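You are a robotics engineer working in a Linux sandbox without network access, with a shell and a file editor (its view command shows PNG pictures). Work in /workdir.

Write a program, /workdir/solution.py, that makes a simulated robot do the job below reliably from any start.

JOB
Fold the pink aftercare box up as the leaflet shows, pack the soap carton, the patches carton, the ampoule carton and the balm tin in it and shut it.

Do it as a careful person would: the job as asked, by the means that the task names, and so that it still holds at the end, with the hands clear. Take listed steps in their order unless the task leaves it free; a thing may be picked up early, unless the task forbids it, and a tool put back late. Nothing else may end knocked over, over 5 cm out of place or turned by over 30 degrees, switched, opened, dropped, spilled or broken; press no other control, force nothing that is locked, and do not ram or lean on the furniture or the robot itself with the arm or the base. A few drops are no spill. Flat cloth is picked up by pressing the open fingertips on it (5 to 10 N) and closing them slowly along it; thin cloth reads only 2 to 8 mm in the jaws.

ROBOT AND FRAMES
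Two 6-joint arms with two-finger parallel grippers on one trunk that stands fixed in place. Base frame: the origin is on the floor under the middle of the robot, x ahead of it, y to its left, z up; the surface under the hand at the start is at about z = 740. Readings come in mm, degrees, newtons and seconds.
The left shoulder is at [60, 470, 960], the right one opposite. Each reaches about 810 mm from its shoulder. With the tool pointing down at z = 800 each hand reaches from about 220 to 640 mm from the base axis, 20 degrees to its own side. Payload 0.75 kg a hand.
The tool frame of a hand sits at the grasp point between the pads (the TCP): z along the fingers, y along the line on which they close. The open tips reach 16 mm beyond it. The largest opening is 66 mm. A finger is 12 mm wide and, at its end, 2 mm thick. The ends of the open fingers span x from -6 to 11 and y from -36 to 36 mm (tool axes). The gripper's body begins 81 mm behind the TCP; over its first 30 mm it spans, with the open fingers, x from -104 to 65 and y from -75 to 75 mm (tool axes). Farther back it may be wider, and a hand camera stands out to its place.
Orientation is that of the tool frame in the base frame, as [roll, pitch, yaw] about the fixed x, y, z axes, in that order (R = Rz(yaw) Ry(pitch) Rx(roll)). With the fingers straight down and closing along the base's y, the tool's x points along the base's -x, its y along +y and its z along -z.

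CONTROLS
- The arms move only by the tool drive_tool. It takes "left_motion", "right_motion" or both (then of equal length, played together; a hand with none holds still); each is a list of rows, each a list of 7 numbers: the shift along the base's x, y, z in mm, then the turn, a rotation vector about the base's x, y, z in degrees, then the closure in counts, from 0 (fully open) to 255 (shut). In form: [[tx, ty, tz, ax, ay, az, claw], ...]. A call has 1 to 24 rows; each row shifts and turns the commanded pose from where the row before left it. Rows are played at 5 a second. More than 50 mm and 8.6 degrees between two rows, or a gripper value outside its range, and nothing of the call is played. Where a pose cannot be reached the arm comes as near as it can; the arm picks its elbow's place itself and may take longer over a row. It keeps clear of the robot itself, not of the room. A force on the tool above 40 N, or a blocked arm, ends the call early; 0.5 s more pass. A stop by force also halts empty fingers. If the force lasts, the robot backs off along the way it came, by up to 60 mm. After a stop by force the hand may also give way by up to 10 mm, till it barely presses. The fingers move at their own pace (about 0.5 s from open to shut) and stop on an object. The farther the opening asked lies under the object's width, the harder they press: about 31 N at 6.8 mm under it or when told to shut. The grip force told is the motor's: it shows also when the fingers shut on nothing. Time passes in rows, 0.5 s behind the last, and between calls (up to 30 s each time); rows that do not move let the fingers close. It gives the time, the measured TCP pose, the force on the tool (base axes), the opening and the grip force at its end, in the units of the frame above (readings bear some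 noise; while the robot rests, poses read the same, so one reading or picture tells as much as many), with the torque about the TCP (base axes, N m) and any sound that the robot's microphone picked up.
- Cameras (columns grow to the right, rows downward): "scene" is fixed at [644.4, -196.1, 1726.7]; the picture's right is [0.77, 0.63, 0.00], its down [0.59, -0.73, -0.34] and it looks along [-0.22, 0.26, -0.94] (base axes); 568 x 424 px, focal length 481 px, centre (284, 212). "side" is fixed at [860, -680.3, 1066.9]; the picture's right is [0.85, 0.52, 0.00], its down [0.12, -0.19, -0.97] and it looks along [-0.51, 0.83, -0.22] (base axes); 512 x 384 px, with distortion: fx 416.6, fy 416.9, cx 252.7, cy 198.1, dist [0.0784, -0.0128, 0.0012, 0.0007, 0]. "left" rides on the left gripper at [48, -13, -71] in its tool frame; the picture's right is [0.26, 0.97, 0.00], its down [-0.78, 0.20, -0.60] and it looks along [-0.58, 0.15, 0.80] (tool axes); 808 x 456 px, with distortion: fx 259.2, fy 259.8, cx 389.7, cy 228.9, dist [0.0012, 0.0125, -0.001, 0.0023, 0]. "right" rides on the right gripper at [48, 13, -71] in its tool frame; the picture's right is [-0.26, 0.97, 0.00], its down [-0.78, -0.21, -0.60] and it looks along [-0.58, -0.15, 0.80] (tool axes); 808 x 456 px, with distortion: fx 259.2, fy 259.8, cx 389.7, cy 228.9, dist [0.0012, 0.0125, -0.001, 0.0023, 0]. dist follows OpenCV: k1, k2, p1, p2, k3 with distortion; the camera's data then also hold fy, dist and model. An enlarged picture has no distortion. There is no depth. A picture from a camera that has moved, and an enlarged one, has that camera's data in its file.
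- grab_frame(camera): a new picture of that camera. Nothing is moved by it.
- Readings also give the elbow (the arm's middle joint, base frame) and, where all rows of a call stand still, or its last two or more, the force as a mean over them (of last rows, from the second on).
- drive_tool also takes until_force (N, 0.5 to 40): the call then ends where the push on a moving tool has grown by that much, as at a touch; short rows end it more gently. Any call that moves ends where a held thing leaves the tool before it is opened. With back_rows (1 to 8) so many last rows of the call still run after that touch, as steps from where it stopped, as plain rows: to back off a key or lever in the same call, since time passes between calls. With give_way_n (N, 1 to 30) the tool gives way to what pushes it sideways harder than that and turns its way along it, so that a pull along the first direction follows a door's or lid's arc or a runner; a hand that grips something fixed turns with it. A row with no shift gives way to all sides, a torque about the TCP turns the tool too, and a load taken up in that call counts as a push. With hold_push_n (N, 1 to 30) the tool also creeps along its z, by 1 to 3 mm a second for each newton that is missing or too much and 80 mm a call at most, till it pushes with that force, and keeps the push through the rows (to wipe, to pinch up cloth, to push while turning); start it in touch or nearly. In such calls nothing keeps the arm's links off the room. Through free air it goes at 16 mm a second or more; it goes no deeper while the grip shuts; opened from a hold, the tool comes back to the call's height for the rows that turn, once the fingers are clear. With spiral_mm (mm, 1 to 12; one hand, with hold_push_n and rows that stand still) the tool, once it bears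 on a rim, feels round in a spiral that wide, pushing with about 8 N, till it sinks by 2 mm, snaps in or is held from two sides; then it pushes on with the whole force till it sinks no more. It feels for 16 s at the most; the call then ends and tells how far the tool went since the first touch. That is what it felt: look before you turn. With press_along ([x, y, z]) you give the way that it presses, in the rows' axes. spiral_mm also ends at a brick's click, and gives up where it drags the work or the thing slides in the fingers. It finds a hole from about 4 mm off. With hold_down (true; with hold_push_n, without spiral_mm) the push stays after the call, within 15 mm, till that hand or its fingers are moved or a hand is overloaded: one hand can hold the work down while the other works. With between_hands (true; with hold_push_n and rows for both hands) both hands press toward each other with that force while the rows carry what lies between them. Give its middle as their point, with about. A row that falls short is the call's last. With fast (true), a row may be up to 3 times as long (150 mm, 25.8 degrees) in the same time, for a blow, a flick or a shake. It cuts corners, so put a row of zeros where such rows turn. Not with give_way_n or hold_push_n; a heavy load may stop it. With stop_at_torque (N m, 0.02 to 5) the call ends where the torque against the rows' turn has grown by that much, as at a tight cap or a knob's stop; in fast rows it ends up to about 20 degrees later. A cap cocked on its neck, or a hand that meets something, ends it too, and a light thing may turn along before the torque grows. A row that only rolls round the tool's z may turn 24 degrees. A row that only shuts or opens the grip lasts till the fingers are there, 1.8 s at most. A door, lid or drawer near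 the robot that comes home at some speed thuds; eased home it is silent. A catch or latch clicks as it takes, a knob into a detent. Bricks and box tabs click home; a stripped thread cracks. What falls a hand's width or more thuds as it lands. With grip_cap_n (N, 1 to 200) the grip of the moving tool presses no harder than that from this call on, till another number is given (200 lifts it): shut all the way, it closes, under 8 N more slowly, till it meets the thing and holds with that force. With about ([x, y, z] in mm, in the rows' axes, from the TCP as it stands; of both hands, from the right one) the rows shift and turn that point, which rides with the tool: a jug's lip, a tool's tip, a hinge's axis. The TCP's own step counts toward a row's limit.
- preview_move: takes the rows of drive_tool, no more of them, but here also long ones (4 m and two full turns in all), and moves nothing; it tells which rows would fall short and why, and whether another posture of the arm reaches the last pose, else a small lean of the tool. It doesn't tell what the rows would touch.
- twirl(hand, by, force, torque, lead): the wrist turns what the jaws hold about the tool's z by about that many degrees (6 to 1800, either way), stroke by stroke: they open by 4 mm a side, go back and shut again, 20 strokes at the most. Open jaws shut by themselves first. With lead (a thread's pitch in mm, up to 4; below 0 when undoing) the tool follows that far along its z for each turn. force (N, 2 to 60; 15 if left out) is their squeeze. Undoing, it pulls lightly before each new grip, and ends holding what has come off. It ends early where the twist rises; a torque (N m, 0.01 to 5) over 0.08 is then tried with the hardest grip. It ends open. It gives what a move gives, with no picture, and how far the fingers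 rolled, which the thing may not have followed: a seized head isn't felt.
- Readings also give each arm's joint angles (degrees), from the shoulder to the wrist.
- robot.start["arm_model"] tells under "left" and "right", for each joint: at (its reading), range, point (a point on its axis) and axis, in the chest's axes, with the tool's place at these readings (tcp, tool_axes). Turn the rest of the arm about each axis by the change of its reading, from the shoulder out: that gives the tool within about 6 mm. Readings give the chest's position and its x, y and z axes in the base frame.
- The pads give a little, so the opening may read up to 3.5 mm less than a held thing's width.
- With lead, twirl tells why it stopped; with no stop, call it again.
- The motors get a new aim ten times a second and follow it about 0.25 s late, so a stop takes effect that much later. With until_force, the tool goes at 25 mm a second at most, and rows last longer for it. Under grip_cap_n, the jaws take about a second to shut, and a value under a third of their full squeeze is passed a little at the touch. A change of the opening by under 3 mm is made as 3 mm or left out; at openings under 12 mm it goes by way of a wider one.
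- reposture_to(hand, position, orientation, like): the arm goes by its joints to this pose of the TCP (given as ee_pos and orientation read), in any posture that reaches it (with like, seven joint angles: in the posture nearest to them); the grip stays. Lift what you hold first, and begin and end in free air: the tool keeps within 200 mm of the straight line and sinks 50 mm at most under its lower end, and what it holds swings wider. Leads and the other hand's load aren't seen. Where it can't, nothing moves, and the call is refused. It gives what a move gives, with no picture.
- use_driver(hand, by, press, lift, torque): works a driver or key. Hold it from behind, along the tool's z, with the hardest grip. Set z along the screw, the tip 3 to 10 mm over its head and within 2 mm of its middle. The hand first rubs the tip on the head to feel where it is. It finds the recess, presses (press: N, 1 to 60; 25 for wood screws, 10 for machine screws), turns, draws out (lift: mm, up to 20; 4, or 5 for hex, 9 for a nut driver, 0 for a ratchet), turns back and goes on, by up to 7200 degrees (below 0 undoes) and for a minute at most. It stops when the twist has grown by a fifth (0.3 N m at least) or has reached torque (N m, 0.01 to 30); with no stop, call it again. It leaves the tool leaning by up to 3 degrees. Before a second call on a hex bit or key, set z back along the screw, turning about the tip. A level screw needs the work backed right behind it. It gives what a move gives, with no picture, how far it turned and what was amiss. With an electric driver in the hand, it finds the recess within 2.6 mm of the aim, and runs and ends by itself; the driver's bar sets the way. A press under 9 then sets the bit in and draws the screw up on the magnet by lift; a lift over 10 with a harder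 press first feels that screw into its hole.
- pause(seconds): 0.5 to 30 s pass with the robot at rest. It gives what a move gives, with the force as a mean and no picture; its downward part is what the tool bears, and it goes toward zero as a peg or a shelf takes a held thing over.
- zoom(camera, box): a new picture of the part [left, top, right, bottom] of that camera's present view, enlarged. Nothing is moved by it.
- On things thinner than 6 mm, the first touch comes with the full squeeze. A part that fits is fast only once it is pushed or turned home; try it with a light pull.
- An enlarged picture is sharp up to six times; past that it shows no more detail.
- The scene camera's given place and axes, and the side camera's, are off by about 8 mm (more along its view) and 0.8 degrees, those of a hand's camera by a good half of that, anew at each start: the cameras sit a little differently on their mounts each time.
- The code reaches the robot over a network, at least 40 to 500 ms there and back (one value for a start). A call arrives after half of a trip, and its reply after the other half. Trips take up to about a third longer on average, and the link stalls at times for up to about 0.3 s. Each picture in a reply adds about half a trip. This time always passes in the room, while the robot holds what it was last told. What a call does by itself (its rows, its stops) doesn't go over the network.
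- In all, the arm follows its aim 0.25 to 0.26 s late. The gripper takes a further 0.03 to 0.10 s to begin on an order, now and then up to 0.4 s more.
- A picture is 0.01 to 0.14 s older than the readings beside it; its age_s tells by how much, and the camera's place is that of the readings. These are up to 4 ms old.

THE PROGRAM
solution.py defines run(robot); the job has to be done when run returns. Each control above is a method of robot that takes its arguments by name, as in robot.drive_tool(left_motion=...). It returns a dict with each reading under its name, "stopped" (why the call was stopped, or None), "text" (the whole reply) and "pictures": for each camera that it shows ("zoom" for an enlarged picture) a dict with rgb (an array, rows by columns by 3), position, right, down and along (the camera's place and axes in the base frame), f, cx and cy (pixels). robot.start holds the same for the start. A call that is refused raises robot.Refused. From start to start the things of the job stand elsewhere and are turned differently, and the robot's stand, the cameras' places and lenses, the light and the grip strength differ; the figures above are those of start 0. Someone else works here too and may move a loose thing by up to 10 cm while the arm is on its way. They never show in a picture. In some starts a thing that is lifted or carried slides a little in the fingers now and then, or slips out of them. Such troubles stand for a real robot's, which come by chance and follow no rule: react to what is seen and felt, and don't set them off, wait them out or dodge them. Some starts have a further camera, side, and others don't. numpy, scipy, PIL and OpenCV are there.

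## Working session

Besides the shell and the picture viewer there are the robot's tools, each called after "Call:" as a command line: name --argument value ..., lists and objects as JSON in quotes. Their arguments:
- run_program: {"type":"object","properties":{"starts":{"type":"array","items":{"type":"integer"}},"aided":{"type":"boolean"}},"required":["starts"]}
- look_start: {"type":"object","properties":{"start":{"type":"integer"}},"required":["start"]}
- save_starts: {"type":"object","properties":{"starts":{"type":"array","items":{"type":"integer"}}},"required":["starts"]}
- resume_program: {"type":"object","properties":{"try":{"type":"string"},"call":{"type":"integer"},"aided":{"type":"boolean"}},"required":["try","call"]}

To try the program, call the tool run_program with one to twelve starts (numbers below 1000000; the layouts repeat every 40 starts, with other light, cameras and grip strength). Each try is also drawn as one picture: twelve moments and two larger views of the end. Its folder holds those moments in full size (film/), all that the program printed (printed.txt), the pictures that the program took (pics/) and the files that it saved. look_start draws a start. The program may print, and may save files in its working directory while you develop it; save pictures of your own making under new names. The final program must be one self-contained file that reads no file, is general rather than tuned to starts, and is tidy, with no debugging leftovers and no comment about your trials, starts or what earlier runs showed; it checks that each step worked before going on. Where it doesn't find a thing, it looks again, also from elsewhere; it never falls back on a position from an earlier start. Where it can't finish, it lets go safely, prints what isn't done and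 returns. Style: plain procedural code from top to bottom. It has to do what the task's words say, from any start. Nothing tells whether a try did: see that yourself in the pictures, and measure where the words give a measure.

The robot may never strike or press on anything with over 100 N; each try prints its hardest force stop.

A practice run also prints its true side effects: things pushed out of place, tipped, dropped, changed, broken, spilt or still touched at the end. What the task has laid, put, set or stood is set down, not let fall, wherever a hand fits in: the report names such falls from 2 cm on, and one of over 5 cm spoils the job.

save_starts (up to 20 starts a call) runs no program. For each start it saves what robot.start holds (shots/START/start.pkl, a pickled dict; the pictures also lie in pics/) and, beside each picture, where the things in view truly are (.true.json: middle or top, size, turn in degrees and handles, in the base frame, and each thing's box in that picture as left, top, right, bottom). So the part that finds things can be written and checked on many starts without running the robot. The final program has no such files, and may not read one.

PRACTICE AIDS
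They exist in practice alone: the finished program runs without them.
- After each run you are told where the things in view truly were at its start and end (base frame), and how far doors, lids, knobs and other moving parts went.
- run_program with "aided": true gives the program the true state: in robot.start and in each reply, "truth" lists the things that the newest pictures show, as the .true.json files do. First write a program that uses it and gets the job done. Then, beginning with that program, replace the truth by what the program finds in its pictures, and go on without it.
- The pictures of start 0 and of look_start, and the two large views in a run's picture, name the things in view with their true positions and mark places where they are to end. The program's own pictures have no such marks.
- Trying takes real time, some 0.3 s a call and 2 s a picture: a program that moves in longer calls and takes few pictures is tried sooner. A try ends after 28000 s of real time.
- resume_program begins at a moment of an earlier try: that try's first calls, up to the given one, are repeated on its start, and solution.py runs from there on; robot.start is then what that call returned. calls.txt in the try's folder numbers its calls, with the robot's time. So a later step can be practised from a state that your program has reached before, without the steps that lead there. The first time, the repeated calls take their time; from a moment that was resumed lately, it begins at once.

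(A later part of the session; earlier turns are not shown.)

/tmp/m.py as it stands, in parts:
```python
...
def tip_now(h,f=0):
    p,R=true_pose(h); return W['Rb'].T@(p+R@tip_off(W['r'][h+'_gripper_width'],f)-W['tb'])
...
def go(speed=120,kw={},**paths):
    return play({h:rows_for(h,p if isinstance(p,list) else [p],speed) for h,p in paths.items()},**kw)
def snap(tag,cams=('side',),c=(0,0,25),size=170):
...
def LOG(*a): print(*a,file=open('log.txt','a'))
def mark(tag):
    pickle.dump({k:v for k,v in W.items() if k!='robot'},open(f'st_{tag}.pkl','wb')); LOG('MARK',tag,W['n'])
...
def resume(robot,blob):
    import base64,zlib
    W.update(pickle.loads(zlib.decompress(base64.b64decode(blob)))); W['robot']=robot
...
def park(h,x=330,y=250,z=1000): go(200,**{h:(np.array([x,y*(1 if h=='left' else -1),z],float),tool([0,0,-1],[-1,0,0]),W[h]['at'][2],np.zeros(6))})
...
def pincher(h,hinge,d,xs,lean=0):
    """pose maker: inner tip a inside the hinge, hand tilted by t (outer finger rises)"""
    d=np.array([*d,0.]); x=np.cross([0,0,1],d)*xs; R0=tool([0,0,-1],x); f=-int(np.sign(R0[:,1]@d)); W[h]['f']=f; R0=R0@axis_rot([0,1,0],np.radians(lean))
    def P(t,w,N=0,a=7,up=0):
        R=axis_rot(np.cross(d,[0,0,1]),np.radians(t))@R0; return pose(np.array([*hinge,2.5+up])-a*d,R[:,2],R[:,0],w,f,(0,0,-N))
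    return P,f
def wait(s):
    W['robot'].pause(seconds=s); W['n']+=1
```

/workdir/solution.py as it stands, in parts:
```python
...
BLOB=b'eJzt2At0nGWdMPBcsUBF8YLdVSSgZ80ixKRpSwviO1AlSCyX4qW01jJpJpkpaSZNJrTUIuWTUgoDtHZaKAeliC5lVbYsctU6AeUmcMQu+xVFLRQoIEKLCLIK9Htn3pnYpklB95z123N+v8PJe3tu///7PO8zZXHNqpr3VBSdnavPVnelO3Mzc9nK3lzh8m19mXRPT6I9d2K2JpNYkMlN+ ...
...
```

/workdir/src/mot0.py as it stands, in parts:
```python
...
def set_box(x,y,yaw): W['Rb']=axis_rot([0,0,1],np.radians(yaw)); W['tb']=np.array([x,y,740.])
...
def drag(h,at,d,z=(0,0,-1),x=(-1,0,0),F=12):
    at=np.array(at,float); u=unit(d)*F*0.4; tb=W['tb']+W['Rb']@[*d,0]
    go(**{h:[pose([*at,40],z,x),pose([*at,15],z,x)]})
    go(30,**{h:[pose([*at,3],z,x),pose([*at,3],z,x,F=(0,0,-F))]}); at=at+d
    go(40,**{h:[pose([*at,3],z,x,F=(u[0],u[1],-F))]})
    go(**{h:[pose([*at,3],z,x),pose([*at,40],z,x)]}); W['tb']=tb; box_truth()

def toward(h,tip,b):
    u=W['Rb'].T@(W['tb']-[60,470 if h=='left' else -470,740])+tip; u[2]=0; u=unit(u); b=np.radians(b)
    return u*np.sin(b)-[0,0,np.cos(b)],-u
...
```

```bash
cd /workdir; cat exp/e4.py; echo ----; cat exp/e3.py; echo ----; cat tools/mk.py; echo ----; cat tools/dry.py; echo ----; cat tools/last.py; echo ---; cat tools/util.py; echo; cat src/vis0.py
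```

```text
def wait(s):
    for i in range(0,s,30): W['robot'].pause(seconds=min(30,s-i)); W['n']+=1
def main(robot):
    resume(robot,BLOB); h='left'; C=(-70,0,25)
    P,f=pincher(h,(-86.5,0),(-1,0),1); go(left=[P(15,66,0),P(15,66,0,7,70)]); box_truth()
    x=[0,-1,0]; f=W[h]['f']=int(np.sign(-tool([.2,0,-1],x)[2,1]))
    def P(t,r,Fr=0,Ft=0,dz=0,b=12,w=50):
        t,b=np.radians([t,b]); c,s=np.cos(t),np.sin(t); return pose([-86.5-r*c-1.2*s,15,1.2+r*s-1.2*c+dz],[np.sin(b),0,-np.cos(b)],x,w,f,(Fr*c+Ft*s,0,-Fr*s+Ft*c))
    go(left=[P(30,56,dz=40),P(30,54,dz=-15)]); pin('right',(70,-30),28,16)
    go(60,left=[P(30,48,2,1,dz=-15),P(45,48,2,2,dz=-15),P(60,48,1,3,dz=-13),P(75,41,0,2),P(90,42,0,4),P(105,42,0,5),P(120,42,0,6,w=30,b=17)]); snap(120,('side',),C,130)
    for t in (128,136,144,152):
        go(20,left=[P(t,42,0,6,w=20,b=17)]); snap(t,('side',),C,130)
    wait(6)
    go(60,left=[P(135,42,0,2,w=20,b=17),P(115,42,0,2,w=20,b=17),P(100,42,0,2),P(75,42),P(55,48)]); snap('rel',('side',),C,130); mark('ls')
----
def main(robot):
    resume(robot,BLOB); park('right'); h='left'; C=(-90,0,25)
    P,f=pincher(h,(-86.5,0),(-1,0),1)
    pinch(h,P,f); snap('s1',('side','left'),C,110)
    go(left=[P(45,66,15),P(0,66,15)]); snap('rel',('left',))
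    w=width_for(30,0,7)-3
    go(left=[P(0,w,15),P(0,w,15),P(40,w-5,15)]); G(h); snap('s2',('side','left'),C,110)
    go(left=[P(40,66,10),P(15,66,10)]); snap('rel',('left',)); mark('s2')
    go(40,left=[P(15,66,0),P(15,66,0,7,6),P(15,66,0,26,6),P(15,66,0,26),P(15,66,12,26)])
    go(left=[P(15,width_for(85,15,26),12,26),P(38,width_for(112,38,26),12,26)]); G(h); snap('s3',('side','left'),C,110)
    go(left=[P(38,50,12,26),P(5,50,12,26),P(5,50,0,26),P(5,50,0,26,70)]); snap('rel',('side','left'),C,110); mark('ls')
----
# usage: mk.py exp.py [state.pkl] -> solution.py
import sys,pickle,zlib,base64,numpy as np
src=''.join(open(f'/workdir/src/{n}.py').read() for n in ('kin0','mot0'))
if len(sys.argv)>2:
    W=pickle.load(open(sys.argv[2],'rb'))
    for p in W['cams'].values(): p['rgb']=np.zeros(p['rgb'].shape[:2],np.uint8)
    W['r'].pop('pictures',None)
    src+='BLOB=%r\n'%base64.b64encode(zlib.compress(pickle.dumps(W))); print('resume at call',W['n'])
open('/workdir/solution.py','w').write(src+open(sys.argv[1]).read())
----
# dry run of solution.py experiment: reach, wrist pitch, clearances (platform, table, other hand)
import sys,numpy as np,pickle,os
from scipy.spatial.distance import cdist
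os.chdir('/tmp'); G={}; exec(open('/workdir/solution.py').read(),G); W=G['W']
def boxpts(x,y,z,s=10):
    g=np.meshgrid(*[np.linspace(a,b,max(2,int((b-a)/s)+2)) for a,b in (x,y,z)]); return np.stack([k.ravel() for k in g],1)
def body(h):
    s=13 if h=='right' else -13
    return np.vstack([boxpts((-22,20),(-75,75),(-95,-70)),boxpts((40,59),(s-12,s+12),(-88,-68)),boxpts((-117,-63),(-28,28),(-135,-94),14),boxpts((-65,30),(-35,35),(-200,-95),20)])
def fingers(w):
    P=[]
    for z,x0,x1,t in ((16,-2.5,7.5,2),(0,-9,10,9),(-15,-15,14,16),(-30,-22,18,23),(-47,-28,27,26),(-65,-20,20,26)):
        for f in (1,-1):
            for x in np.linspace(x0,x1,4):
                for y in (0,t): P.append([x,f*(w/2+y),z])
    return np.array(P)
B={h:body(h) for h in('left','right')}; cur={}; worst={}
def check(h,q,w):
    p,R,J,P=G['fk'](W[h]['M'],q,True); b=B[h]@R.T+p; f=fingers(w)@R.T+p
    arm=np.linspace(P[2],P[4],12); cur[h]=(np.vstack([b,f]),arm); a=cur[h][0]
    m={h[0]+'pitch':abs(np.degrees(q[4])),h[0]+'reach':600-np.linalg.norm(P[4]-P[1]),h[0]+'table':b[:,2].min()-740,h[0]+'plat':np.hypot(np.maximum(a[:,0]-190,0),np.maximum(a[:,2]-833,0)).min(),
       h[0]+'lim':np.degrees(np.minimum(q-W[h]['M']['range'][:,0],W[h]['M']['range'][:,1]-q).min())}
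    o=cur.get('left' if h=='right' else 'right')
    if o: m['hands']=min(cdist(a,o[0]).min(),cdist(a,o[1]).min()-30,cdist(arm,o[0]).min()-30,cdist(arm,o[1]).min()-60)
    for k,v in m.items(): worst[k]=min(worst.get(k,1e9),v)
LIM=dict(pitch=12,reach=15,table=15,plat=20,lim=10,hands=25)
class Fake:
    start=pickle.load(open('/workdir/shots/%s/start.pkl'%(sys.argv[1] if len(sys.argv)>1 else 5),'rb'))
    def drive_tool(s,**k):
        bad={k:round(v) for k,v in worst.items() if v<LIM[k if k=='hands' else k[1:]]}; worst.clear()
        if bad: print('  call',W['n']+1,bad)
        return {**W['r'],'stopped':None}
    def reposture_to(s,**k): return W['r']
    def pause(s,**k): return W["r"]
res=G['resume']
def resume(r,b):
    res(r,b); W.update(dry=True,check=check)
    for h in('left','right'): check(h,W[h]['q'],W[h]['at'][2])
    worst.clear()
G['resume']=resume; G['LOG']=lambda *a:print(a[0],end=' '); G['mark']=lambda t:None
W.update(dry=True,check=check); G['run'](Fake()); print()
----
# usage: last.py [cols] [scale] [first] [last] -> prints log, sheet of pics in /tmp/a.png
import sys,glob,os; sys.path.insert(0,'/workdir/tools')
from util import *
d=sorted(glob.glob('/workdir/runs/*'))[-1]; print(d)
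if os.path.exists('/tmp/a.png'): os.remove('/tmp/a.png')
if os.path.exists(d+'/log.txt'): print(open(d+'/log.txt').read())
a=sys.argv[1:]
fs=[f for f in sorted(glob.glob(d+'/pics/*.png')) if '/000_' not in f]
fs=fs[int(a[2]) if len(a)>2 else 0:int(a[3]) if len(a)>3 else None]
if fs: sheet(fs,'/tmp/a.png',int(a[0]) if a else 4,float(a[1]) if len(a)>1 else 0.7)
---
import json, numpy as np, cv2
from PIL import Image
def load(path):
    p=json.load(open(path.replace('.png','.json')))
    p={k:(np.array(v,float) if isinstance(v,list) else v) for k,v in p.items()}
    p['rgb']=np.array(Image.open(path).convert('RGB'))
    return p
def project(p,P):
    P=np.asarray(P,float); d=P-p['position']
    z=d@p['along']; x=d@p['right']/z; y=d@p['down']/z
    if 'dist' in p:
        k1,k2,p1,p2,k3=p['dist']; r2=x*x+y*y; g=1+k1*r2+k2*r2*r2+k3*r2**3
        x,y=x*g+2*p1*x*y+p2*(r2+2*x*x), y*g+p1*(r2+2*y*y)+2*p2*x*y
    return np.stack([p['f']*x+p['cx'],p.get('fy',p['f'])*y+p['cy']],-1)
def rectify(p,c,yaw,xr,yr,s,z=742):
    a=np.radians(yaw); X,Y=np.meshgrid(np.arange(xr[0],xr[1],1/s),np.arange(yr[1],yr[0],-1/s))
    P=np.stack([c[0]+np.cos(a)*X-np.sin(a)*Y,c[1]+np.sin(a)*X+np.cos(a)*Y,0*X+z],-1)
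    uv=project(p,P).astype(np.float32)
    im=cv2.remap(p['rgb'],uv[...,0],uv[...,1],cv2.INTER_CUBIC)
    h,w=p['rgb'].shape[:2]
    return im,(uv[...,0]>2)&(uv[...,0]<w-3)&(uv[...,1]>2)&(uv[...,1]<h-3)
def sheet(files,out,cols=3,scale=1.0):
    ims=[Image.open(f).convert('RGB') if isinstance(f,str) else Image.fromarray(f) for f in files]
    w=max(i.width for i in ims);h=max(i.height for i in ims)
    im=Image.new('RGB',(w*cols,h*((len(ims)+cols-1)//cols)))
    for i,f in enumerate(ims): im.paste(f,((i%cols)*w,(i//cols)*h))
    if scale!=1: im=im.resize((int(im.width*scale),int(im.height*scale)),Image.LANCZOS)
    im.save(out)

import cv2
from scipy.ndimage import map_coordinates
HALF=[(0,-173),(29.5,-173),(32.3,-176),(62.3,-176),(65,-173),(80.0,-173),(83,-124.5),(83,-118.6),(87.3,-118.6),(87.3,-72),(86,-67),(86.3,-64),(88.9,-64),(88.9,-122.7),(124.3,-122.7),(134.2,-103),(134.2,-64),(136.2,-64),(136.2,64),(134.2,64),(134.2,102),(124.3,121.6),(89,121.6),(89,64),(86.3,64),(85.8,67),(85.8,118.2),(82.2,118.2),(82.2,124.3),(90,126),(98.7,131.8),(107,141),(116.3,155.6),(123.8,171.1),(123.8,217.2),(82.3,234.2),(82.3,241.2),(76.3,241.2),(64.7,283.7),(0,283.7)]
SLOT=[(29,-57.6),(65.3,-57.6),(65.3,-62.2),(29,-62.2),(29,-57.6)]
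def flat_samples(step=4):
    P=[];N=[]
    for poly in (HALF,SLOT):
        for a,b in zip(poly[:-1],poly[1:]):
            a=np.array(a,float);b=np.array(b,float);L=np.linalg.norm(b-a)
            if L<8: continue
            t=(b-a)/L;n=np.array([t[1],-t[0]])
            for s in np.linspace(2,L-2,int(L/step)+1):
                for m in (1,-1): P.append((a+t*s)*[m,1]);N.append(n*[m,1])
    return np.c_[P,np.full(len(P),2.5)],np.c_[N,np.zeros(len(N))]
def pinkness(rgb):
    l=np.log(cv2.GaussianBlur(rgb.astype(np.float32),(0,0),0.7)+12)
    return l[...,0]+l[...,2]-2*l[...,1]
def proj_cam(p,C):
    x=C[...,0]/C[...,2];y=C[...,1]/C[...,2]
    if 'dist' in p:
        k1,k2,p1,p2,k3=p['dist']; r2=x*x+y*y; g=1+k1*r2+k2*r2*r2+k3*r2**3
        x,y=x*g+2*p1*x*y+p2*(r2+2*x*x), y*g+p1*(r2+2*y*y)+2*p2*x*y
    return np.stack([p['f']*x+p['cx'],p.get('fy',p['f'])*y+p['cy']],-1)
def cam_axes(p):
    U,_,Vt=np.linalg.svd(np.array([p['right'],p['down'],p['along']]).T); return U@Vt
def fit_flat(p,R,t,radii=(40,25,15,8,5,3,3),draw=None):
    # camera pose (R,t) in the box frame
    P,N=flat_samples(); K=pinkness(p['rgb']); V=cv2.GaussianBlur(p['rgb'].max(2).astype(np.float32),(0,0),0.7); H,W=K.shape
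    for rad in radii:
        C=(P-t)@R; ok=(C[:,2]>20)&(np.hypot(C[:,0],C[:,1])<2*C[:,2])
        uv=proj_cam(p,C); un=proj_cam(p,(P+N*0.5-t)@R)-uv; T=np.cross(N,[0,0,1]); ut=proj_cam(p,(P+T*0.5-t)@R)-uv
        n=np.c_[ut[:,1],-ut[:,0]]; n/=np.linalg.norm(n,axis=1)[:,None]; n*=np.sign((n*un).sum(1))[:,None]
        ok&=(uv[:,0]>4)&(uv[:,0]<W-5)&(uv[:,1]>4)&(uv[:,1]<H-5)
        idx=np.where(ok)[0]; s=np.arange(-rad-2,rad+2.1,0.5)
        X=uv[idx,None]+n[idx,None]*s[:,None]
        k=map_coordinates(K,[X[...,1],X[...,0]],order=1,mode='nearest'); v=map_coordinates(V,[X[...,1],X[...,0]],order=1,mode='nearest')
        g=(k[:,:-4]-k[:,4:])*(k[:,:-4]>0.12)*(v[:,:-4]>90)*(k[:,4:]<0.08)*(v[:,4:]>60)
        j=np.argmax(g*(1-0.3*(s[2:-2]/rad)**2),1); gm=g[np.arange(len(j)),j]; good=gm>0.15
        w=np.exp(-0.5*((np.arange(g.shape[1])-j[:,None])/2.5)**2)*np.maximum(g,0)
        off=(w*s[2:-2]).sum(1)/(w.sum(1)+1e-9)
        idx=idx[good]; target=uv[idx]+n[idx]*off[good,None]; nn=n[idx]
        for it in range(4):
            def res(d): return ((proj_cam(p,(P[idx]-t-d[:3])@(rotv(d[3:]/200)@R))-target)*nn).sum(1)
            r=res(np.zeros(6)); J=np.array([(res(e*0.01)-r)/0.01 for e in np.eye(6)]).T
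            wt=1/(1+(r/(rad/4))**2)
            A=J.T@(J*wt[:,None]); d=-np.linalg.solve(A+np.eye(6)*(rad/5)**2,J.T@(wt*r))
            t=t+d[:3];R=rotv(d[3:]/200)@R
    if draw:
        im=p['rgb'].copy()
        for u in uv[ok]: cv2.circle(im,(int(u[0]+.5),int(u[1]+.5)),1,(0,0,255),-1)
        for u in target: cv2.circle(im,(int(u[0]+.5),int(u[1]+.5)),0,(0,255,0),-1)
        cv2.imwrite(draw,im[...,::-1])
    return R,t,len(idx),np.median(np.abs(r)),A
```

View /workdir/start0/pics/000_scene.png

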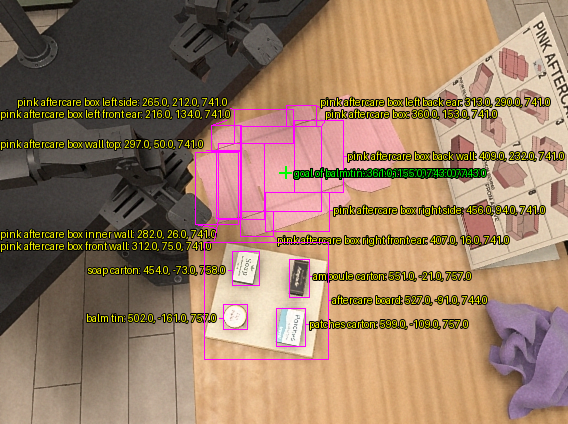

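```bash
cd /workdir; ls pics runs/023_start5 runs/023_start5/* | head -60; cat runs/023_start5/log.txt; cat runs/026_start5/log.txt
```

```text
runs/023_start5/calls.txt
runs/023_start5/film.png
runs/023_start5/log.txt
runs/023_start5/printed.txt
runs/023_start5/solution.py
runs/023_start5/st_s2.pkl

pics:

runs/023_start5:
calls.txt
film
film.png
log.txt
pics
printed.txt
solution.py
st_s2.pkl

runs/023_start5/film:
00_60s.png
01_66s.png
02_72s.png
03_78s.png
04_83s.png
05_88s.png
06_88s.png
07_94s.png
08_100s.png
09_106s.png
10_112s.png
11_116s.png

runs/023_start5/pics:
068_side.json
068_side.png
079_zoom.json
079_zoom.png
080_left.json
080_left.png
082_left.json
082_left.png
085_zoom.json
085_zoom.png
086_left.json
086_left.png
088_left.json
088_left.png
092_zoom.json
092_zoom.png
093_left.json
093_left.png
V 1.5 -1.2 0.1 0.7 -3.2
   grip 54.8 1.5
   grip 51.2 5.0
s1 59 {'box': [365.0, 119.0, 741.0, -43.0, 0], 'ls': 52} ('l', [-83.5, -0.5, 2.9], [-5.9, 5.3, 21.6]) ('r', [216.9, -302.8, 243.9], [4.8, 3.6, 0.7])
rel 61 {'box': [365.0, 119.0, 741.0, -43.0, 0], 'ls': 22} ('l', [-84.1, -0.0, 1.5], [3.9, -2.8, 6.6]) ('r', [216.8, -302.8, 243.9], [3.8, 3.8, 0.1])
   grip 47.2 7.4
s2 64 {'box': [365.0, 118.0, 741.0, -43.0, 0], 'ls': 64} ('l', [-82.8, -0.7, 2.8], [-9.6, 9.6, 24.1]) ('r', [216.8, -302.8, 243.9], [4.7, 4.0, 0.3])
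rel 66 {'box': [367.0, 117.0, 741.0, -43.0, 0], 'ls': 30} ('l', [-81.1, 0.0, 2.0], [4.3, -5.0, 1.2]) ('r', [216.8, -302.8, 243.9], [4.3, 3.9, 0.4])
MARK s2 66
   grip 59.4 7.2
s3 70 {'box': [379.0, 106.0, 741.0, -43.0, 0], 'ls': 53} ('l', [-53.1, 0.2, 2.3], [-9.2, 9.5, 26.3]) ('r', [216.9, -302.9, 243.9], [4.9, 3.0, 0.9])
STOP 71 stopped in row 10 (left hand): the held thing left the tool; the commanded pose is now the measured one
box [367.0, 117.0, 742.0] -43.0
120 73 {'box': [368.0, 118.0, 742.0, -43.0, 0], 'ls': 115, 'rs': 1} ('l', [-70.6, 16.1, 36.5], [2.7, -2.0, -3.4]) ('r', [69.6, -32.2, 5.0], [-1.2, -0.4, 18.0])
128 75 {'box': [368.0, 118.0, 741.0, -43.0, 0], 'ls': 126, 'rs': 1} ('l', [-63.0, 15.7, 33.0], [0.3, 0.3, 4.4]) ('r', [69.6, -32.2, 5.0], [0.4, -0.4, 18.9])
136 77 {'box': [368.0, 118.0, 741.0, -43.0, 0], 'ls': 135, 'rs': 1, 'lbe': -1, 'lfe': -1} ('l', [-58.2, 15.9, 28.8], [-6.2, 7.2, 4.2]) ('r', [69.6, -32.2, 5.0], [0.2, -1.2, 18.8])
144 79 {'box': [368.0, 118.0, 741.0, -43.0, 0], 'ls': 141, 'rs': 1, 'lbe': -11, 'lfe': -11} ('l', [-55.7, 15.6, 26.1], [-7.1, 9.0, 8.9]) ('r', [69.8, -32.2, 4.9], [0.5, -0.3, 19.3])
152 81 {'box': [368.0, 118.0, 741.0, -44.0, 0], 'ls': 147, 'rs': 1, 'lbe': -27, 'lfe': -27} ('l', [-52.7, 15.7, 22.5], [-11.1, 12.2, 15.4]) ('r', [70.0, -32.3, 5.1], [1.1, 0.2, 18.7])
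rel 84 {'box': [368.0, 118.0, 741.0, -44.0, 0], 'ls': 88, 'rs': 1, 'lbe': -20, 'lfe': -20} ('l', [-115.7, 15.5, 40.9], [4.6, -3.1, -3.1]) ('r', [69.9, -32.4, 5.1], [-1.1, -2.4, 20.4])
MARK ls 84
```

```bash
cd /workdir; cp /tmp/m.py src/mot0.py; cat >> src/mot0.py <<'EOF'
def width_for(th,t,a,L=49.7):
    th,t=np.radians([th,t]); e=np.array([L*np.cos(th)+1.2*np.sin(th)+a,L*np.sin(th)-1.2*np.cos(th)-1.3])
    w=e@[np.cos(t),np.sin(t)]-0.105*(e@[-np.sin(t),np.cos(t)])
    if e@[-np.sin(t),np.cos(t)]>0: w=max(w,(a*np.sin(th)+1.2+1.3*np.cos(th))/np.sin(th-t))
    return w
def G(h): LOG('   grip',W['r'][h+'_gripper_width'],W['r'][h+'_grip_force'])
def vtouch(h,P,f,a=7,w=64):
    g=lambda v,p,**k: go(v,k,**{h:p})
    g(120,[P(3,w,0,a,50),P(3,w,0,a,10)]); g(20,[P(3,w,0,a),P(3,w,12,a)]); zi=tip_now(h,f)[2]; e1=tip_now(h,-f)[2]-zi-w*np.sin(np.radians(3))
    g(20,[P(-2.3,w,12,a),P(-7,w,12,a,5.3)]); zo=tip_now(h,-f)[2]; e2=zo-tip_now(h,f)[2]+w*np.sin(np.radians(7))
    t=np.degrees((zo-zi-(e1+e2)/2)/w)-0.5; LOG('V',round(zi,1),round(zo,1),round(e1,1),round(e2,1),round(t,1)); return t
def flat_fold(h,hinge,d,xs,L,goal,a=7,lean=0):
    P,f=pincher(h,hinge,d,xs,lean); A=W[h]; g=lambda v,p,**k: go(v,k,**{h:p}); C=(*hinge,25); w=min(64,L+a+8)
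    t=vtouch(h,P,f,a,w)
    g(20,[P(t,w,20,a)]); A['claw']=255
    g(30,[P(t,L+a+1,20,a)]*2,grip_cap_n=7); G(h)
    g(100,[P(48,L+a-2,20,a)]); G(h); w=W['r'][h+'_gripper_width']; A['claw']=0
    g(100,[P(48,w-3,20,a)]*15); G(h); snap('s1',('side',),C,110)
    a2=min(30,61-L*np.cos(np.radians(28)))
    g(100,[P(45,66,15,a),P(8,66,15,a),P(8,66,0,a),P(8,66,0,a,5),P(8,66,0,a2,5)]); g(20,[P(8,66,0,a2),P(8,66,15,a2),P(2,66,20,a2)]); snap('rel',('left',)); mark('s1')
    A['squeeze']=2.5; path=[]
    for t in (2,10,20,30):
        th=t+np.degrees(np.arcsin(min(1,(L*0.5+a2*np.sin(np.radians(t)))/L))); path.append(P(t,width_for(th,t,a2,L),20,a2))
    g(60,path,grip_cap_n=18); G(h); snap('s2a %d'%th,('side',),C,110)
    path=[P(t,width_for(x,t,a2,L),20,a2) for x,t in zip(np.linspace(th,goal,6)[1:],np.linspace(30,42,6)[1:])]
    g(35,path); G(h); snap('s2b',('side',),C,110); wait(5); A['squeeze']=0
    g(60,[P(42,50,15,a2),P(10,62,15,a2),P(10,62,0,a2),P(10,62,0,a2,70)]); snap('rel',('side',),C,110)
EOF
cat > exp/e5.py <<'EOF'
def main(robot):
    resume(robot,BLOB); park('right')
    flat_fold('left',(-86.5,0),(-1,0),1,49.7,133); mark('ls')
EOF
python tools/mk.py exp/e5.py runs/021_start5/st_canon.pkl; python tools/dry.py; python - <<'EOF'
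import numpy as np
exec(open('/workdir/src/kin0.py').read()+open('/workdir/src/mot0.py').read())
for t,th in ((2,32),(10,44),(20,59),(30,73),(33,85),(36,100),(39,115),(42,133)): print(t,th,round(width_for(th,t,17),1))
EOF
```

```text
resume at call 50
  call 54 {'lplat': 17}
V   call 55 {'lplat': 19}
   grip    grip   call 58 {'ltable': 3, 'llim': 8}
   grip s1   call 59 {'ltable': 9, 'llim': 10}
rel    grip s2a 72    grip s2b rel 
2 32 58.3
10 44 56.0
20 59 52.5
30 73 48.8
33 85 42.1
36 100 32.4
39 115 21.8
42 133 12.7
```

Call:
resume_program --try "021_start5" --call 50 --aided true

```text
start 5: the program ran to its end; ended at 128 s after 19 calls; force stops 0; side effects: none; picture: runs/027_start5/film.png
truly, at the start (base frame, mm): pink aftercare box middle [338.0, 89.0, 741.0], turned -21.0 degrees; soap carton middle [477.0, -87.0, 758.0], turned -48.0 degrees; pink aftercare box inside top [339.0, 91.0, 743.0], turned -21.0 degrees; patches carton middle [626.0, -88.0, 757.0], turned -48.0 degrees; ampoule carton middle [559.0, -13.0, 757.0], turned -48.0 degrees; balm tin middle [544.0, -161.0, 757.0], turned -48.0 degrees; pink aftercare box back wall middle [371.0, 176.0, 741.0], turned to -0.0 degrees (shut 90.0, open 0.0); pink aftercare box front wall middle [306.0, 3.0, 741.0], turned to -0.0 degrees (shut 90.0, open 0.0); pink aftercare box left side middle [233.0, 129.0, 741.0], turned to -0.0 degrees (shut 90.0, open 0.0); pink aftercare box right side middle [443.0, 50.0, 741.0], turned to -0.0 degrees (shut 90.0, open 0.0); pink aftercare box left back ear middle [266.0, 215.0, 741.0], turned to 0.0 degrees (shut 90.0, open 0.0); pink aftercare box wall top middle [295.0, -24.0, 741.0], turned to -0.0 degrees (shut 90.0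, open 0.0); pink aftercare box right back ear middle [475.0, 136.0, 741.0], turned to 0.0 degrees (shut 90.0, open 0.0); pink aftercare box left front ear middle [201.0, 42.0, 741.0], turned to -0.0 degrees (shut 90.0, open 0.0); pink aftercare box right front ear middle [410.0, -37.0, 741.0], turned to -0.0 degrees (shut 90.0, open 0.0); pink aftercare box inner wall middle [285.0, -51.0, 741.0], turned to -0.0 degrees (shut 90.0, open 0.0)
truly, at the end (base frame, mm): pink aftercare box middle [368.0, 116.0, 742.0], turned -44.0 degrees; soap carton middle [480.0, -94.0, 758.0], turned -46.0 degrees; pink aftercare box inside top [369.0, 118.0, 743.0], turned -44.0 degrees; patches carton middle [628.0, -90.0, 757.0], turned -46.0 degrees; ampoule carton middle [559.0, -18.0, 757.0], turned -46.0 degrees; balm tin middle [549.0, -166.0, 757.0], turned -46.0 degrees; pink aftercare box left side middle [287.0, 194.0, 742.0], turned to 0.2 degrees (shut 90.0, open 0.0); pink aftercare box left front ear middle [223.0, 127.0, 742.0], turned to 0.6 degrees (shut 90.0, open 0.0); pink aftercare box left back ear middle [350.0, 260.0, 742.0], turned to 0.1 degrees (shut 90.0, open 0.0); pink aftercare box front wall middle [304.0, 50.0, 742.0], turned to 0.3 degrees (shut 90.0, open 0.0); pink aftercare box back wall middle [431.0, 183.0, 742.0], turned to 0.0 degrees (shut 90.0, open 0.0); pink aftercare box wall top middle [284.0, 29.0, 742.0], turned to 0.0 degrees (shut 90.0, open 0.0); pink aftercare box inner wall middle [265.0, 8.0, 742.0], turned to -0.0 degrees (shut 90.0, open 0.0); pink aftercare box left lid wing middle [420.0, 318.0, 742.0], turned to 0.1 degrees (shut 90.0, open 0.0); pink aftercare box lid middle [491.0, 246.0, 742.0], turned to -0.0 degrees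 (shut 90.0, open 0.0); pink aftercare box right side middle [449.0, 39.0, 742.0], turned to 0.1 degrees (shut 90.0, open 0.0)
truly, parts that move: pink aftercare box back wall turns from 90 (shut) to 0 (open) degrees: -0 at the start, -0 to -0 on the way, 0 at the end; pink aftercare box front wall turns from 90 (shut) to 0 (open) degrees: -0 at the start, -0 to 0.5 on the way, 0.3 at the end; pink aftercare box left side turns from 90 (shut) to 0 (open) degrees: -0 at the start, -0 to 0.2 on the way, 0.2 at the end; pink aftercare box right side turns from 90 (shut) to 0 (open) degrees: -0 at the start, -0 to 0.1 on the way, 0.1 at the end; pink aftercare box left back ear turns from 90 (shut) to 0 (open) degrees: 0 at the start, 0 to 0.1 on the way, 0.1 at the end; pink aftercare box wall top turns from 90 (shut) to 0 (open) degrees: -0 at the start, -0 to -0 on the way, 0 at the end; pink aftercare box right back ear turns from 90 (shut) to 0 (open) degrees: 0 at the start, 0 to 0 on the way, 0 at the end; pink aftercare box left front ear turns from 90 (shut) to 0 (open) degrees: -0 at the start, -0 to 0.6 on the way, 0.6 at the end
```

```bash
cd /workdir; python tools/last.py 3 0.7
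```

```text
/workdir/runs/027_start5
V 1.5 -1.2 0.0 0.6 -3.2
   grip 57.8 5.5
   grip 21.1 0.0
   grip 14.2 0.1
s1 59 {'box': [361.0, 123.0, 741.0, -44.0, 0], 'lfe': 1} ('l', [-89.0, 0.8, 2.9], [-8.7, 10.5, 23.0]) ('r', [217.0, -303.1, 244.3], [5.3, 3.2, 0.4])
rel 62 {'box': [366.0, 119.0, 741.0, -43.0, 0], 'lfe': 1} ('l', [-71.6, 0.7, 1.7], [4.7, -6.5, 8.0]) ('r', [217.0, -303.1, 244.3], [3.8, 3.4, 0.6])
MARK s1 62
   grip 44.6 0.0
s2a 72 64 {'box': [364.0, 120.0, 741.0, -44.0, 0], 'lfe': 1} ('l', [-74.9, 0.5, 2.5], [-5.1, 4.4, 21.5]) ('r', [217.0, -303.1, 244.3], [4.3, 4.3, 0.1])
   grip 9.2 0.1
s2b 66 {'box': [362.0, 121.0, 741.0, -44.0, 0], 'lfe': 1} ('l', [-76.6, 0.3, 2.8], [-7.9, 7.8, 23.9]) ('r', [217.0, -303.1, 244.3], [3.4, 4.6, 0.8])
rel 69 {'box': [368.0, 116.0, 742.0, -44.0, 0], 'lfe': 1} ('l', [-69.0, -0.2, 73.7], [0.5, 0.7, -3.0]) ('r', [217.0, -303.1, 244.3], [5.1, 3.2, 0.8])
MARK ls 69
```

View /tmp/a.png

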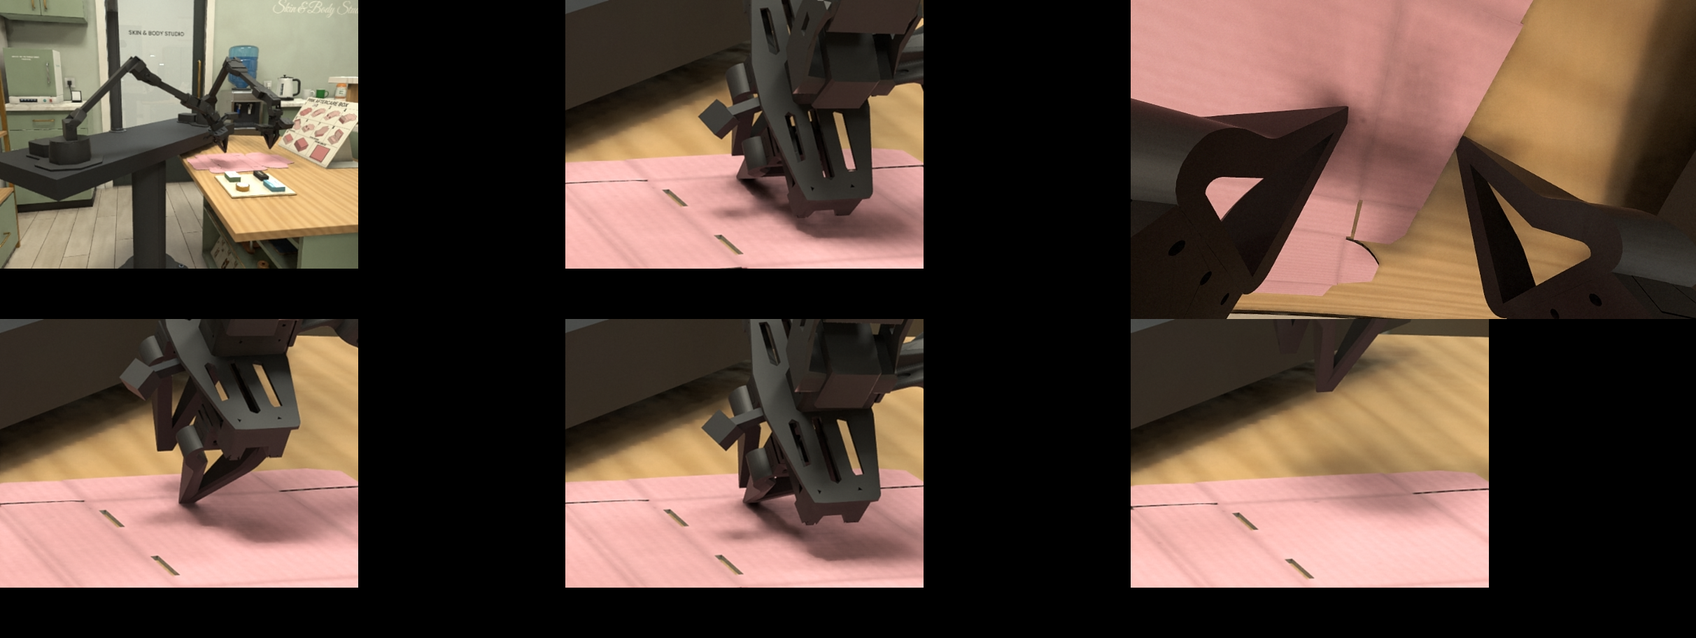

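```bash
cd /workdir; cat > exp/e5.py <<'EOF'
def truth():
    if W.get('dry'): return {}
    z=W['robot'].zoom(camera='side',box=[180,130,400,260]); W['n']+=1; out={}
    for t in z['truth']:
        if 'now' in t: out[''.join(w[0] for w in t['name'].split()[3:]) if t['name'][-3:]!='lid' else 'lid']=round(t['now'])
        elif t['name']=='pink aftercare box': set_box(t['centre'][0],t['centre'][1],t['yaw'])
    return {k:v for k,v in out.items() if v}
def catch(h,hinge,d,xs,L,a=7,bias=0,cap=7,N=20,slow=8,top=16):
    P,f=pincher(h,hinge,d,xs); A=W[h]; g=lambda v,p,**k: go(v,k,**{h:p}); w=min(64,L+a+6); out=[]
    gr=lambda: out.append((W['r'][h+'_gripper_width'],W['r'][h+'_grip_force']))
    t=vtouch(h,P,f,a,w)+bias
    g(20,[P(t,w,N,a)]); A['claw']=255
    g(100,[P(t,L+a,N,a)]*3,grip_cap_n=cap); gr()
    if slow: g(100,[P(t+4*k/slow,L+a,N,a) for k in range(1,slow+1)]); gr()
    g(100,[P(top,L+a,N,a)]); gr(); tr=truth(); A['claw']=0
    g(100,[P(top,66,10,a),P(3,66,0,a),P(3,66,0,a,20)]); truth(); LOG(dict(bias=bias,cap=cap,N=N,slow=slow,a=a),out,tr)
def main(robot):
    resume(robot,BLOB); park('right')
    for kw in [dict(),dict(bias=0.7),dict(cap=10),dict(slow=0,bias=0.7),dict(slow=0,bias=1.4),dict(cap=10,slow=4),dict(cap=12,N=24,bias=0.7,slow=4),dict(cap=5,bias=0.7)]:
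        catch('left',(-86.5,0),(-1,0),1,49.7,**kw)
EOF
sed -i 's/\[P(3,w,0,a,50),P(3,w,0,a,10)\]); g(20,\[P(3,w,0,a),P(3,w,12,a)\]); zi=tip_now(h,f)\[2\]; e1/[P(3,w,0,a,20),P(3,w,0,a,8)]); g(20,[P(3,w,0,a),P(3,w,12,a)]); zi=tip_now(h,f)[2]; e1/' src/mot0.py
python tools/mk.py exp/e5.py runs/021_start5/st_canon.pkl; python tools/dry.py >/dev/null
```

```text
resume at call 50
```

Call:
resume_program --try "021_start5" --call 50 --aided true

```text
start 5: the program ran to its end; ended at 191 s after 79 calls; force stops 0; side effects: none; picture: runs/028_start5/film.png
truly, at the start (base frame, mm): pink aftercare box middle [338.0, 89.0, 741.0], turned -21.0 degrees; soap carton middle [477.0, -87.0, 758.0], turned -48.0 degrees; pink aftercare box inside top [339.0, 91.0, 743.0], turned -21.0 degrees; patches carton middle [626.0, -88.0, 757.0], turned -48.0 degrees; ampoule carton middle [559.0, -13.0, 757.0], turned -48.0 degrees; balm tin middle [544.0, -161.0, 757.0], turned -48.0 degrees; pink aftercare box back wall middle [371.0, 176.0, 741.0], turned to -0.0 degrees (shut 90.0, open 0.0); pink aftercare box front wall middle [306.0, 3.0, 741.0], turned to -0.0 degrees (shut 90.0, open 0.0); pink aftercare box left side middle [233.0, 129.0, 741.0], turned to -0.0 degrees (shut 90.0, open 0.0); pink aftercare box right side middle [443.0, 50.0, 741.0], turned to -0.0 degrees (shut 90.0, open 0.0); pink aftercare box left back ear middle [266.0, 215.0, 741.0], turned to 0.0 degrees (shut 90.0, open 0.0); pink aftercare box wall top middle [295.0, -24.0, 741.0], turned to -0.0 degrees (shut 90.0, open 0.0); pink aftercare box right back ear middle [475.0, 136.0, 741.0], turned to 0.0 degrees (shut 90.0, open 0.0); pink aftercare box left front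 ear middle [201.0, 42.0, 741.0], turned to -0.0 degrees (shut 90.0, open 0.0); pink aftercare box right front ear middle [410.0, -37.0, 741.0], turned to -0.0 degrees (shut 90.0, open 0.0); pink aftercare box inner wall middle [285.0, -51.0, 741.0], turned to -0.0 degrees (shut 90.0, open 0.0)
truly, at the end (base frame, mm): pink aftercare box middle [358.0, 132.0, 742.0], turned -45.0 degrees; soap carton middle [480.0, -94.0, 758.0], turned -46.0 degrees; pink aftercare box inside top [359.0, 133.0, 743.0], turned -45.0 degrees; patches carton middle [628.0, -90.0, 757.0], turned -46.0 degrees; ampoule carton middle [559.0, -18.0, 757.0], turned -46.0 degrees; balm tin middle [549.0, -166.0, 757.0], turned -46.0 degrees; pink aftercare box left side middle [279.0, 211.0, 746.0], turned to 11.1 degrees (shut 90.0, open 0.0); pink aftercare box left back ear middle [343.0, 276.0, 746.0], turned to 0.0 degrees (shut 90.0, open 0.0); pink aftercare box left front ear middle [213.0, 145.0, 746.0], turned to 0.0 degrees (shut 90.0, open 0.0); pink aftercare box back wall middle [423.0, 198.0, 742.0], turned to -0.0 degrees (shut 90.0, open 0.0); pink aftercare box front wall middle [293.0, 67.0, 742.0], turned to 0.0 degrees (shut 90.0, open 0.0); pink aftercare box wall top middle [272.0, 46.0, 742.0], turned to -0.0 degrees (shut 90.0, open 0.0); pink aftercare box left lid wing middle [415.0, 333.0, 742.0], turned to 0.0 degrees (shut 90.0, open 0.0); pink aftercare box inner wall middle [252.0, 26.0, 742.0], turned to -0.0 degrees (shut 90.0, open 0.0); pink aftercare box lid middle [484.0, 259.0, 741.0], turned to -0.0 degrees (shut 90.0, open 0.0); pink aftercare box right side middle [437.0, 53.0, 742.0], turned to 0.1 degrees (shut 90.0, open 0.0)
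truly, parts that move: pink aftercare box back wall turns from 90 (shut) to 0 (open) degrees: -0 at the start, -0 to -0 on the way, -0 at the end; pink aftercare box front wall turns from 90 (shut) to 0 (open) degrees: -0 at the start, -0 to -0 on the way, 0 at the end; pink aftercare box left side turns from 90 (shut) to 0 (open) degrees: -0 at the start, -0 to 30.9 on the way, 11.1 at the end; pink aftercare box right side turns from 90 (shut) to 0 (open) degrees: -0 at the start, -0 to 0.1 on the way, 0.1 at the end; pink aftercare box left back ear turns from 90 (shut) to 0 (open) degrees: 0 at the start, 0 to 0 on the way, 0 at the end; pink aftercare box wall top turns from 90 (shut) to 0 (open) degrees: -0 at the start, -0 to -0 on the way, -0 at the end; pink aftercare box right back ear turns from 90 (shut) to 0 (open) degrees: 0 at the start, 0 to 0 on the way, 0 at the end; pink aftercare box left front ear turns from 90 (shut) to 0 (open) degrees: -0 at the start, -0 to -0 on the way, 0 at the end
```

```bash
cd /workdir; python tools/last.py 4 0.5
```

```text
/workdir/runs/028_start5
V 1.6 -1.2 -0.0 0.8 -3.4
{'bias': 0, 'cap': 7, 'N': 20, 'slow': 8, 'a': 7} [(53.1, 3.9), (52.8, 7.2), (52.1, 5.9)] {'ls': 20}
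V 1.4 -1.1 -0.0 0.4 -3.0
{'bias': 0.7, 'cap': 7, 'N': 20, 'slow': 8, 'a': 7} [(55.4, 7.7), (55.4, 7.0), (54.5, 4.8)] {'ls': 24}
V 1.4 -0.9 -0.4 0.5 -2.6
{'bias': 0, 'cap': 10, 'N': 20, 'slow': 8, 'a': 7} [(57.4, 9.7), (57.1, 9.2), (56.1, 8.7)] {'ls': 27}
V 1.4 -0.8 -0.2 0.6 -2.7
{'bias': 0.7, 'cap': 7, 'N': 20, 'slow': 0, 'a': 7} [(54.1, 7.1), (53.1, 5.1)] {'ls': 27}
V 1.7 -0.8 -0.2 0.4 -2.9
{'bias': 1.4, 'cap': 7, 'N': 20, 'slow': 0, 'a': 7} [(54.5, 6.7), (53.5, 4.0)] {'ls': 27}
V 1.8 -1.1 -0.6 0.0 -2.8
{'bias': 0, 'cap': 10, 'N': 20, 'slow': 4, 'a': 7} [(56.1, 9.8), (56.1, 9.7), (54.8, 9.3)] {'ls': 30}
V 1.5 -0.9 -0.5 0.3 -2.7
{'bias': 0.7, 'cap': 12, 'N': 24, 'slow': 4, 'a': 7} [(55.4, 10.1), (55.4, 13.0), (54.1, 10.0)] {'ls': 31}
V 1.6 -0.8 -0.3 0.5 -2.9
{'bias': 0.7, 'cap': 5, 'N': 20, 'slow': 8, 'a': 7} [(55.1, 6.6), (54.8, 5.9), (53.8, 3.2)] {'ls': 31}
```

```bash
cd /workdir; cat >> src/mot0.py <<'EOF'
def truth(box=(150,110,420,280)):
    if W.get('dry'): return {}
    z=W['robot'].zoom(camera='side',box=list(box)); W['n']+=1; out={}
    for t in z['truth']:
        if 'now' in t: out[''.join(w[0] for w in t['name'].split()[3:]) if t['name'][-4:]!='x lid' else 'lid']=round(t['now'])
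        elif t['name']=='pink aftercare box': set_box(t['centre'][0],t['centre'][1],t['yaw'])
    return {k:v for k,v in out.items() if v}
EOF
cat > exp/e5.py <<'EOF'
def catch(h,hinge,d,xs,L,a=7,bias=0.3,cap=9,N=20,slow=6,top=12):
    P,f=pincher(h,hinge,d,xs); A=W[h]; g=lambda v,p,**k: go(v,k,**{h:p}); w=min(65,L+a+6); out=[]
    gr=lambda: out.append((W['r'][h+'_gripper_width'],W['r'][h+'_grip_force']))
    t=vtouch(h,P,f,a,w)+bias
    g(20,[P(t,w,N,a)]); A['claw']=255
    g(100,[P(t,L+a,N,a)]*3,grip_cap_n=cap); gr()
    if slow: g(100,[P(t+3.5*k/slow,L+a,N,a) for k in range(1,slow+1)]); gr()
    g(100,[P(t+top,L+a,N,a)]); gr(); tr=truth(); A['claw']=0
    g(100,[P(t+top,66,10,a),P(3,66,0,a),P(3,66,0,a,20)]); truth(); LOG(hinge,dict(bias=bias,cap=cap),out,tr)
def main(robot):
    resume(robot,BLOB); park('right'); h='left'
    for k in range(2): catch(h,(-86.5,0),(-1,0),1,49.7,bias=k*.8)
    t=W['Rb'].T@(np.array([335,150,740])-W['tb']); z,x=toward(h,np.array([0,60,0.]),0); drag(h,(0,60),t[:2],z,x); mark('near')
    for args in [((86.5,0),(1,0),1,49.7),((0,-117.7),(0,-1),1,55.3,5),((82,194),(1,0),1,42),((0,240.7),(0,1),-1,43),((-82,194),(-1,0),1,42)]:
        for k in range(2): catch(h,*args,bias=k*.8)
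EOF
python tools/mk.py exp/e5.py runs/021_start5/st_canon.pkl; python tools/dry.py | tr '\n' ' ' | cut -c1-1500
```

```text
resume at call 50
  call 54 {'lplat': 18} V   call 55 {'lplat': 19} (-86.5, 0)   call 62 {'lplat': 18} V   call 63 {'lplat': 20} (-86.5, 0) V (86.5, 0) V (86.5, 0)   call 88 {'lplat': 0}   call 89 {'lplat': 0}   call 90 {'lplat': 0} V   call 91 {'lplat': 0}   call 92 {'lplat': 0}   call 93 {'lplat': 0}   call 94 {'lplat': 0, 'llim': 7}   call 95 {'lplat': 0, 'llim': 7} (0, -117.7)   call 96 {'lplat': 0}   call 97 {'lplat': 0}   call 98 {'lplat': 0} V   call 99 {'lplat': 0}   call 100 {'lplat': 0}   call 101 {'lplat': 0}   call 102 {'lplat': 0, 'llim': 6}   call 103 {'lplat': 0, 'llim': 6} (0, -117.7)   call 104 {'lplat': 11} V (82, 194) V (82, 194) unreachable left 19 [508. 346. 780.] [  19.   39.   87.   -2.   53. -175.] unreachable left 19 [508. 346. 780.] [  19.   39.   87.   -2.   53. -175.]  
```

```bash
cd /workdir; python - <<'EOF'
s=open('exp/e5.py').read()
s=s[:s.index('def main')]+'''def main(robot):
    resume(robot,BLOB); park('right'); h='left'
    for k in range(2): catch(h,(-86.5,0),(-1,0),1,49.7,bias=k*.8)
    t=W['Rb'].T@(np.array([385,110,740])-W['tb']); z,x=toward(h,np.array([0,60,0.]),0); drag(h,(0,60),t[:2],z,x)
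    for k in range(2): catch(h,(0,-117.7),(0,-1),-1,55.3,5,bias=k*.8)
    t=W['Rb'].T@(np.array([335,150,740])-W['tb']); z,x=toward(h,np.array([0,60,0.]),0); drag(h,(0,60),t[:2],z,x); mark('near')
    for args in [((86.5,0),(1,0),1,49.7),((82,194),(1,0),1,42),((0,240.7),(0,1),1,43),((-82,194),(-1,0),1,42)]:
        for k in range(2): catch(h,*args,bias=k*.8)
'''
open('exp/e5.py','w').write(s)
EOF
python tools/mk.py exp/e5.py runs/021_start5/st_canon.pkl; python tools/dry.py | tr '\n' ' ' | cut -c1-1500
```

```text
resume at call 50
  call 54 {'lplat': 18} V   call 55 {'lplat': 19} (-86.5, 0)   call 62 {'lplat': 18} V   call 63 {'lplat': 20} (-86.5, 0) V (0, -117.7) V (0, -117.7) V (86.5, 0) V (86.5, 0) V (82, 194) V (82, 194) V (0, 240.7) V (0, 240.7) V (-82, 194) V (-82, 194)  
```

Call:
resume_program --try "021_start5" --call 50 --aided true

```text
start 5: the program ran to its end; ended at 278 s after 131 calls; force stops 0; side effects: none; picture: runs/029_start5/film.png
truly, at the start (base frame, mm): pink aftercare box middle [338.0, 89.0, 741.0], turned -21.0 degrees; soap carton middle [477.0, -87.0, 758.0], turned -48.0 degrees; pink aftercare box inside top [339.0, 91.0, 743.0], turned -21.0 degrees; patches carton middle [626.0, -88.0, 757.0], turned -48.0 degrees; ampoule carton middle [559.0, -13.0, 757.0], turned -48.0 degrees; balm tin middle [544.0, -161.0, 757.0], turned -48.0 degrees; pink aftercare box back wall middle [371.0, 176.0, 741.0], turned to -0.0 degrees (shut 90.0, open 0.0); pink aftercare box front wall middle [306.0, 3.0, 741.0], turned to -0.0 degrees (shut 90.0, open 0.0); pink aftercare box left side middle [233.0, 129.0, 741.0], turned to -0.0 degrees (shut 90.0, open 0.0); pink aftercare box right side middle [443.0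, 50.0, 741.0], turned to -0.0 degrees (shut 90.0, open 0.0); pink aftercare box left back ear middle [266.0, 215.0, 741.0], turned to 0.0 degrees (shut 90.0, open 0.0); pink aftercare box wall top middle [295.0, -24.0, 741.0], turned to -0.0 degrees (shut 90.0, open 0.0); pink aftercare box right back ear middle [475.0, 136.0, 741.0], turned to 0.0 degrees (shut 90.0, open 0.0); pink aftercare box left front ear middle [201.0, 42.0, 741.0], turned to -0.0 degrees (shut 90.0, open 0.0); pink aftercare box right front ear middle [410.0, -37.0, 741.0], turned to -0.0 degrees (shut 90.0, open 0.0); pink aftercare box inner wall middle [285.0, -51.0, 741.0], turned to -0.0 degrees (shut 90.0, open 0.0)
truly, at the end (base frame, mm): pink aftercare box middle [330.0, 148.0, 742.0], turned -41.0 degrees; soap carton middle [480.0, -94.0, 758.0], turned -46.0 degrees; pink aftercare box inside top [331.0, 149.0, 743.0], turned -41.0 degrees; patches carton middle [628.0, -90.0, 757.0], turned -46.0 degrees; ampoule carton middle [559.0, -18.0, 757.0], turned -46.0 degrees; balm tin middle [549.0, -166.0, 757.0], turned -46.0 degrees; pink aftercare box left lid wing middle [374.0, 352.0, 742.0], turned to 0.1 degrees (shut 90.0, open 0.0); pink aftercare box left back ear middle [306.0, 290.0, 742.0], turned to 0.0 degrees (shut 90.0, open 0.0); pink aftercare box lid middle [448.0, 283.0, 741.0], turned to 0.0 degrees (shut 90.0, open 0.0); pink aftercare box lid flap middle [502.0, 345.0, 742.0], turned to 0.1 degrees (shut 90.0, open 0.0); pink aftercare box back wall middle [391.0, 217.0, 742.0], turned to -0.0 degrees (shut 90.0, open 0.0); pink aftercare box left side middle [246.0, 221.0, 742.0], turned to 0.0 degrees (shut 90.0, open 0.0); pink aftercare box right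 lid wing middle [526.0, 219.0, 742.0], turned to 0.0 degrees (shut 90.0, open 0.0); pink aftercare box right back ear middle [475.0, 144.0, 742.0], turned to 0.0 degrees (shut 90.0, open 0.0); pink aftercare box left front ear middle [185.0, 151.0, 742.0], turned to 0.0 degrees (shut 90.0, open 0.0); pink aftercare box right side middle [415.0, 74.0, 742.0], turned to 0.1 degrees (shut 90.0, open 0.0)
truly, parts that move: pink aftercare box back wall turns from 90 (shut) to 0 (open) degrees: -0 at the start, -0 to -0 on the way, -0 at the end; pink aftercare box front wall turns from 90 (shut) to 0 (open) degrees: -0 at the start, -0.1 to -0 on the way, 0 at the end; pink aftercare box left side turns from 90 (shut) to 0 (open) degrees: -0 at the start, -0 to 13 on the way, 0 at the end; pink aftercare box right side turns from 90 (shut) to 0 (open) degrees: -0 at the start, -0 to 14.4 on the way, 0.1 at the end; pink aftercare box left back ear turns from 90 (shut) to 0 (open) degrees: 0 at the start, 0 to 0 on the way, 0 at the end; pink aftercare box wall top turns from 90 (shut) to 0 (open) degrees: -0 at the start, -0 to 7.6 on the way, 0.1 at the end; pink aftercare box right back ear turns from 90 (shut) to 0 (open) degrees: 0 at the start, 0 to 0 on the way, 0 at the end; pink aftercare box left front ear turns from 90 (shut) to 0 (open) degrees: -0 at the start, -0 to -0 on the way, 0 at the end
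```

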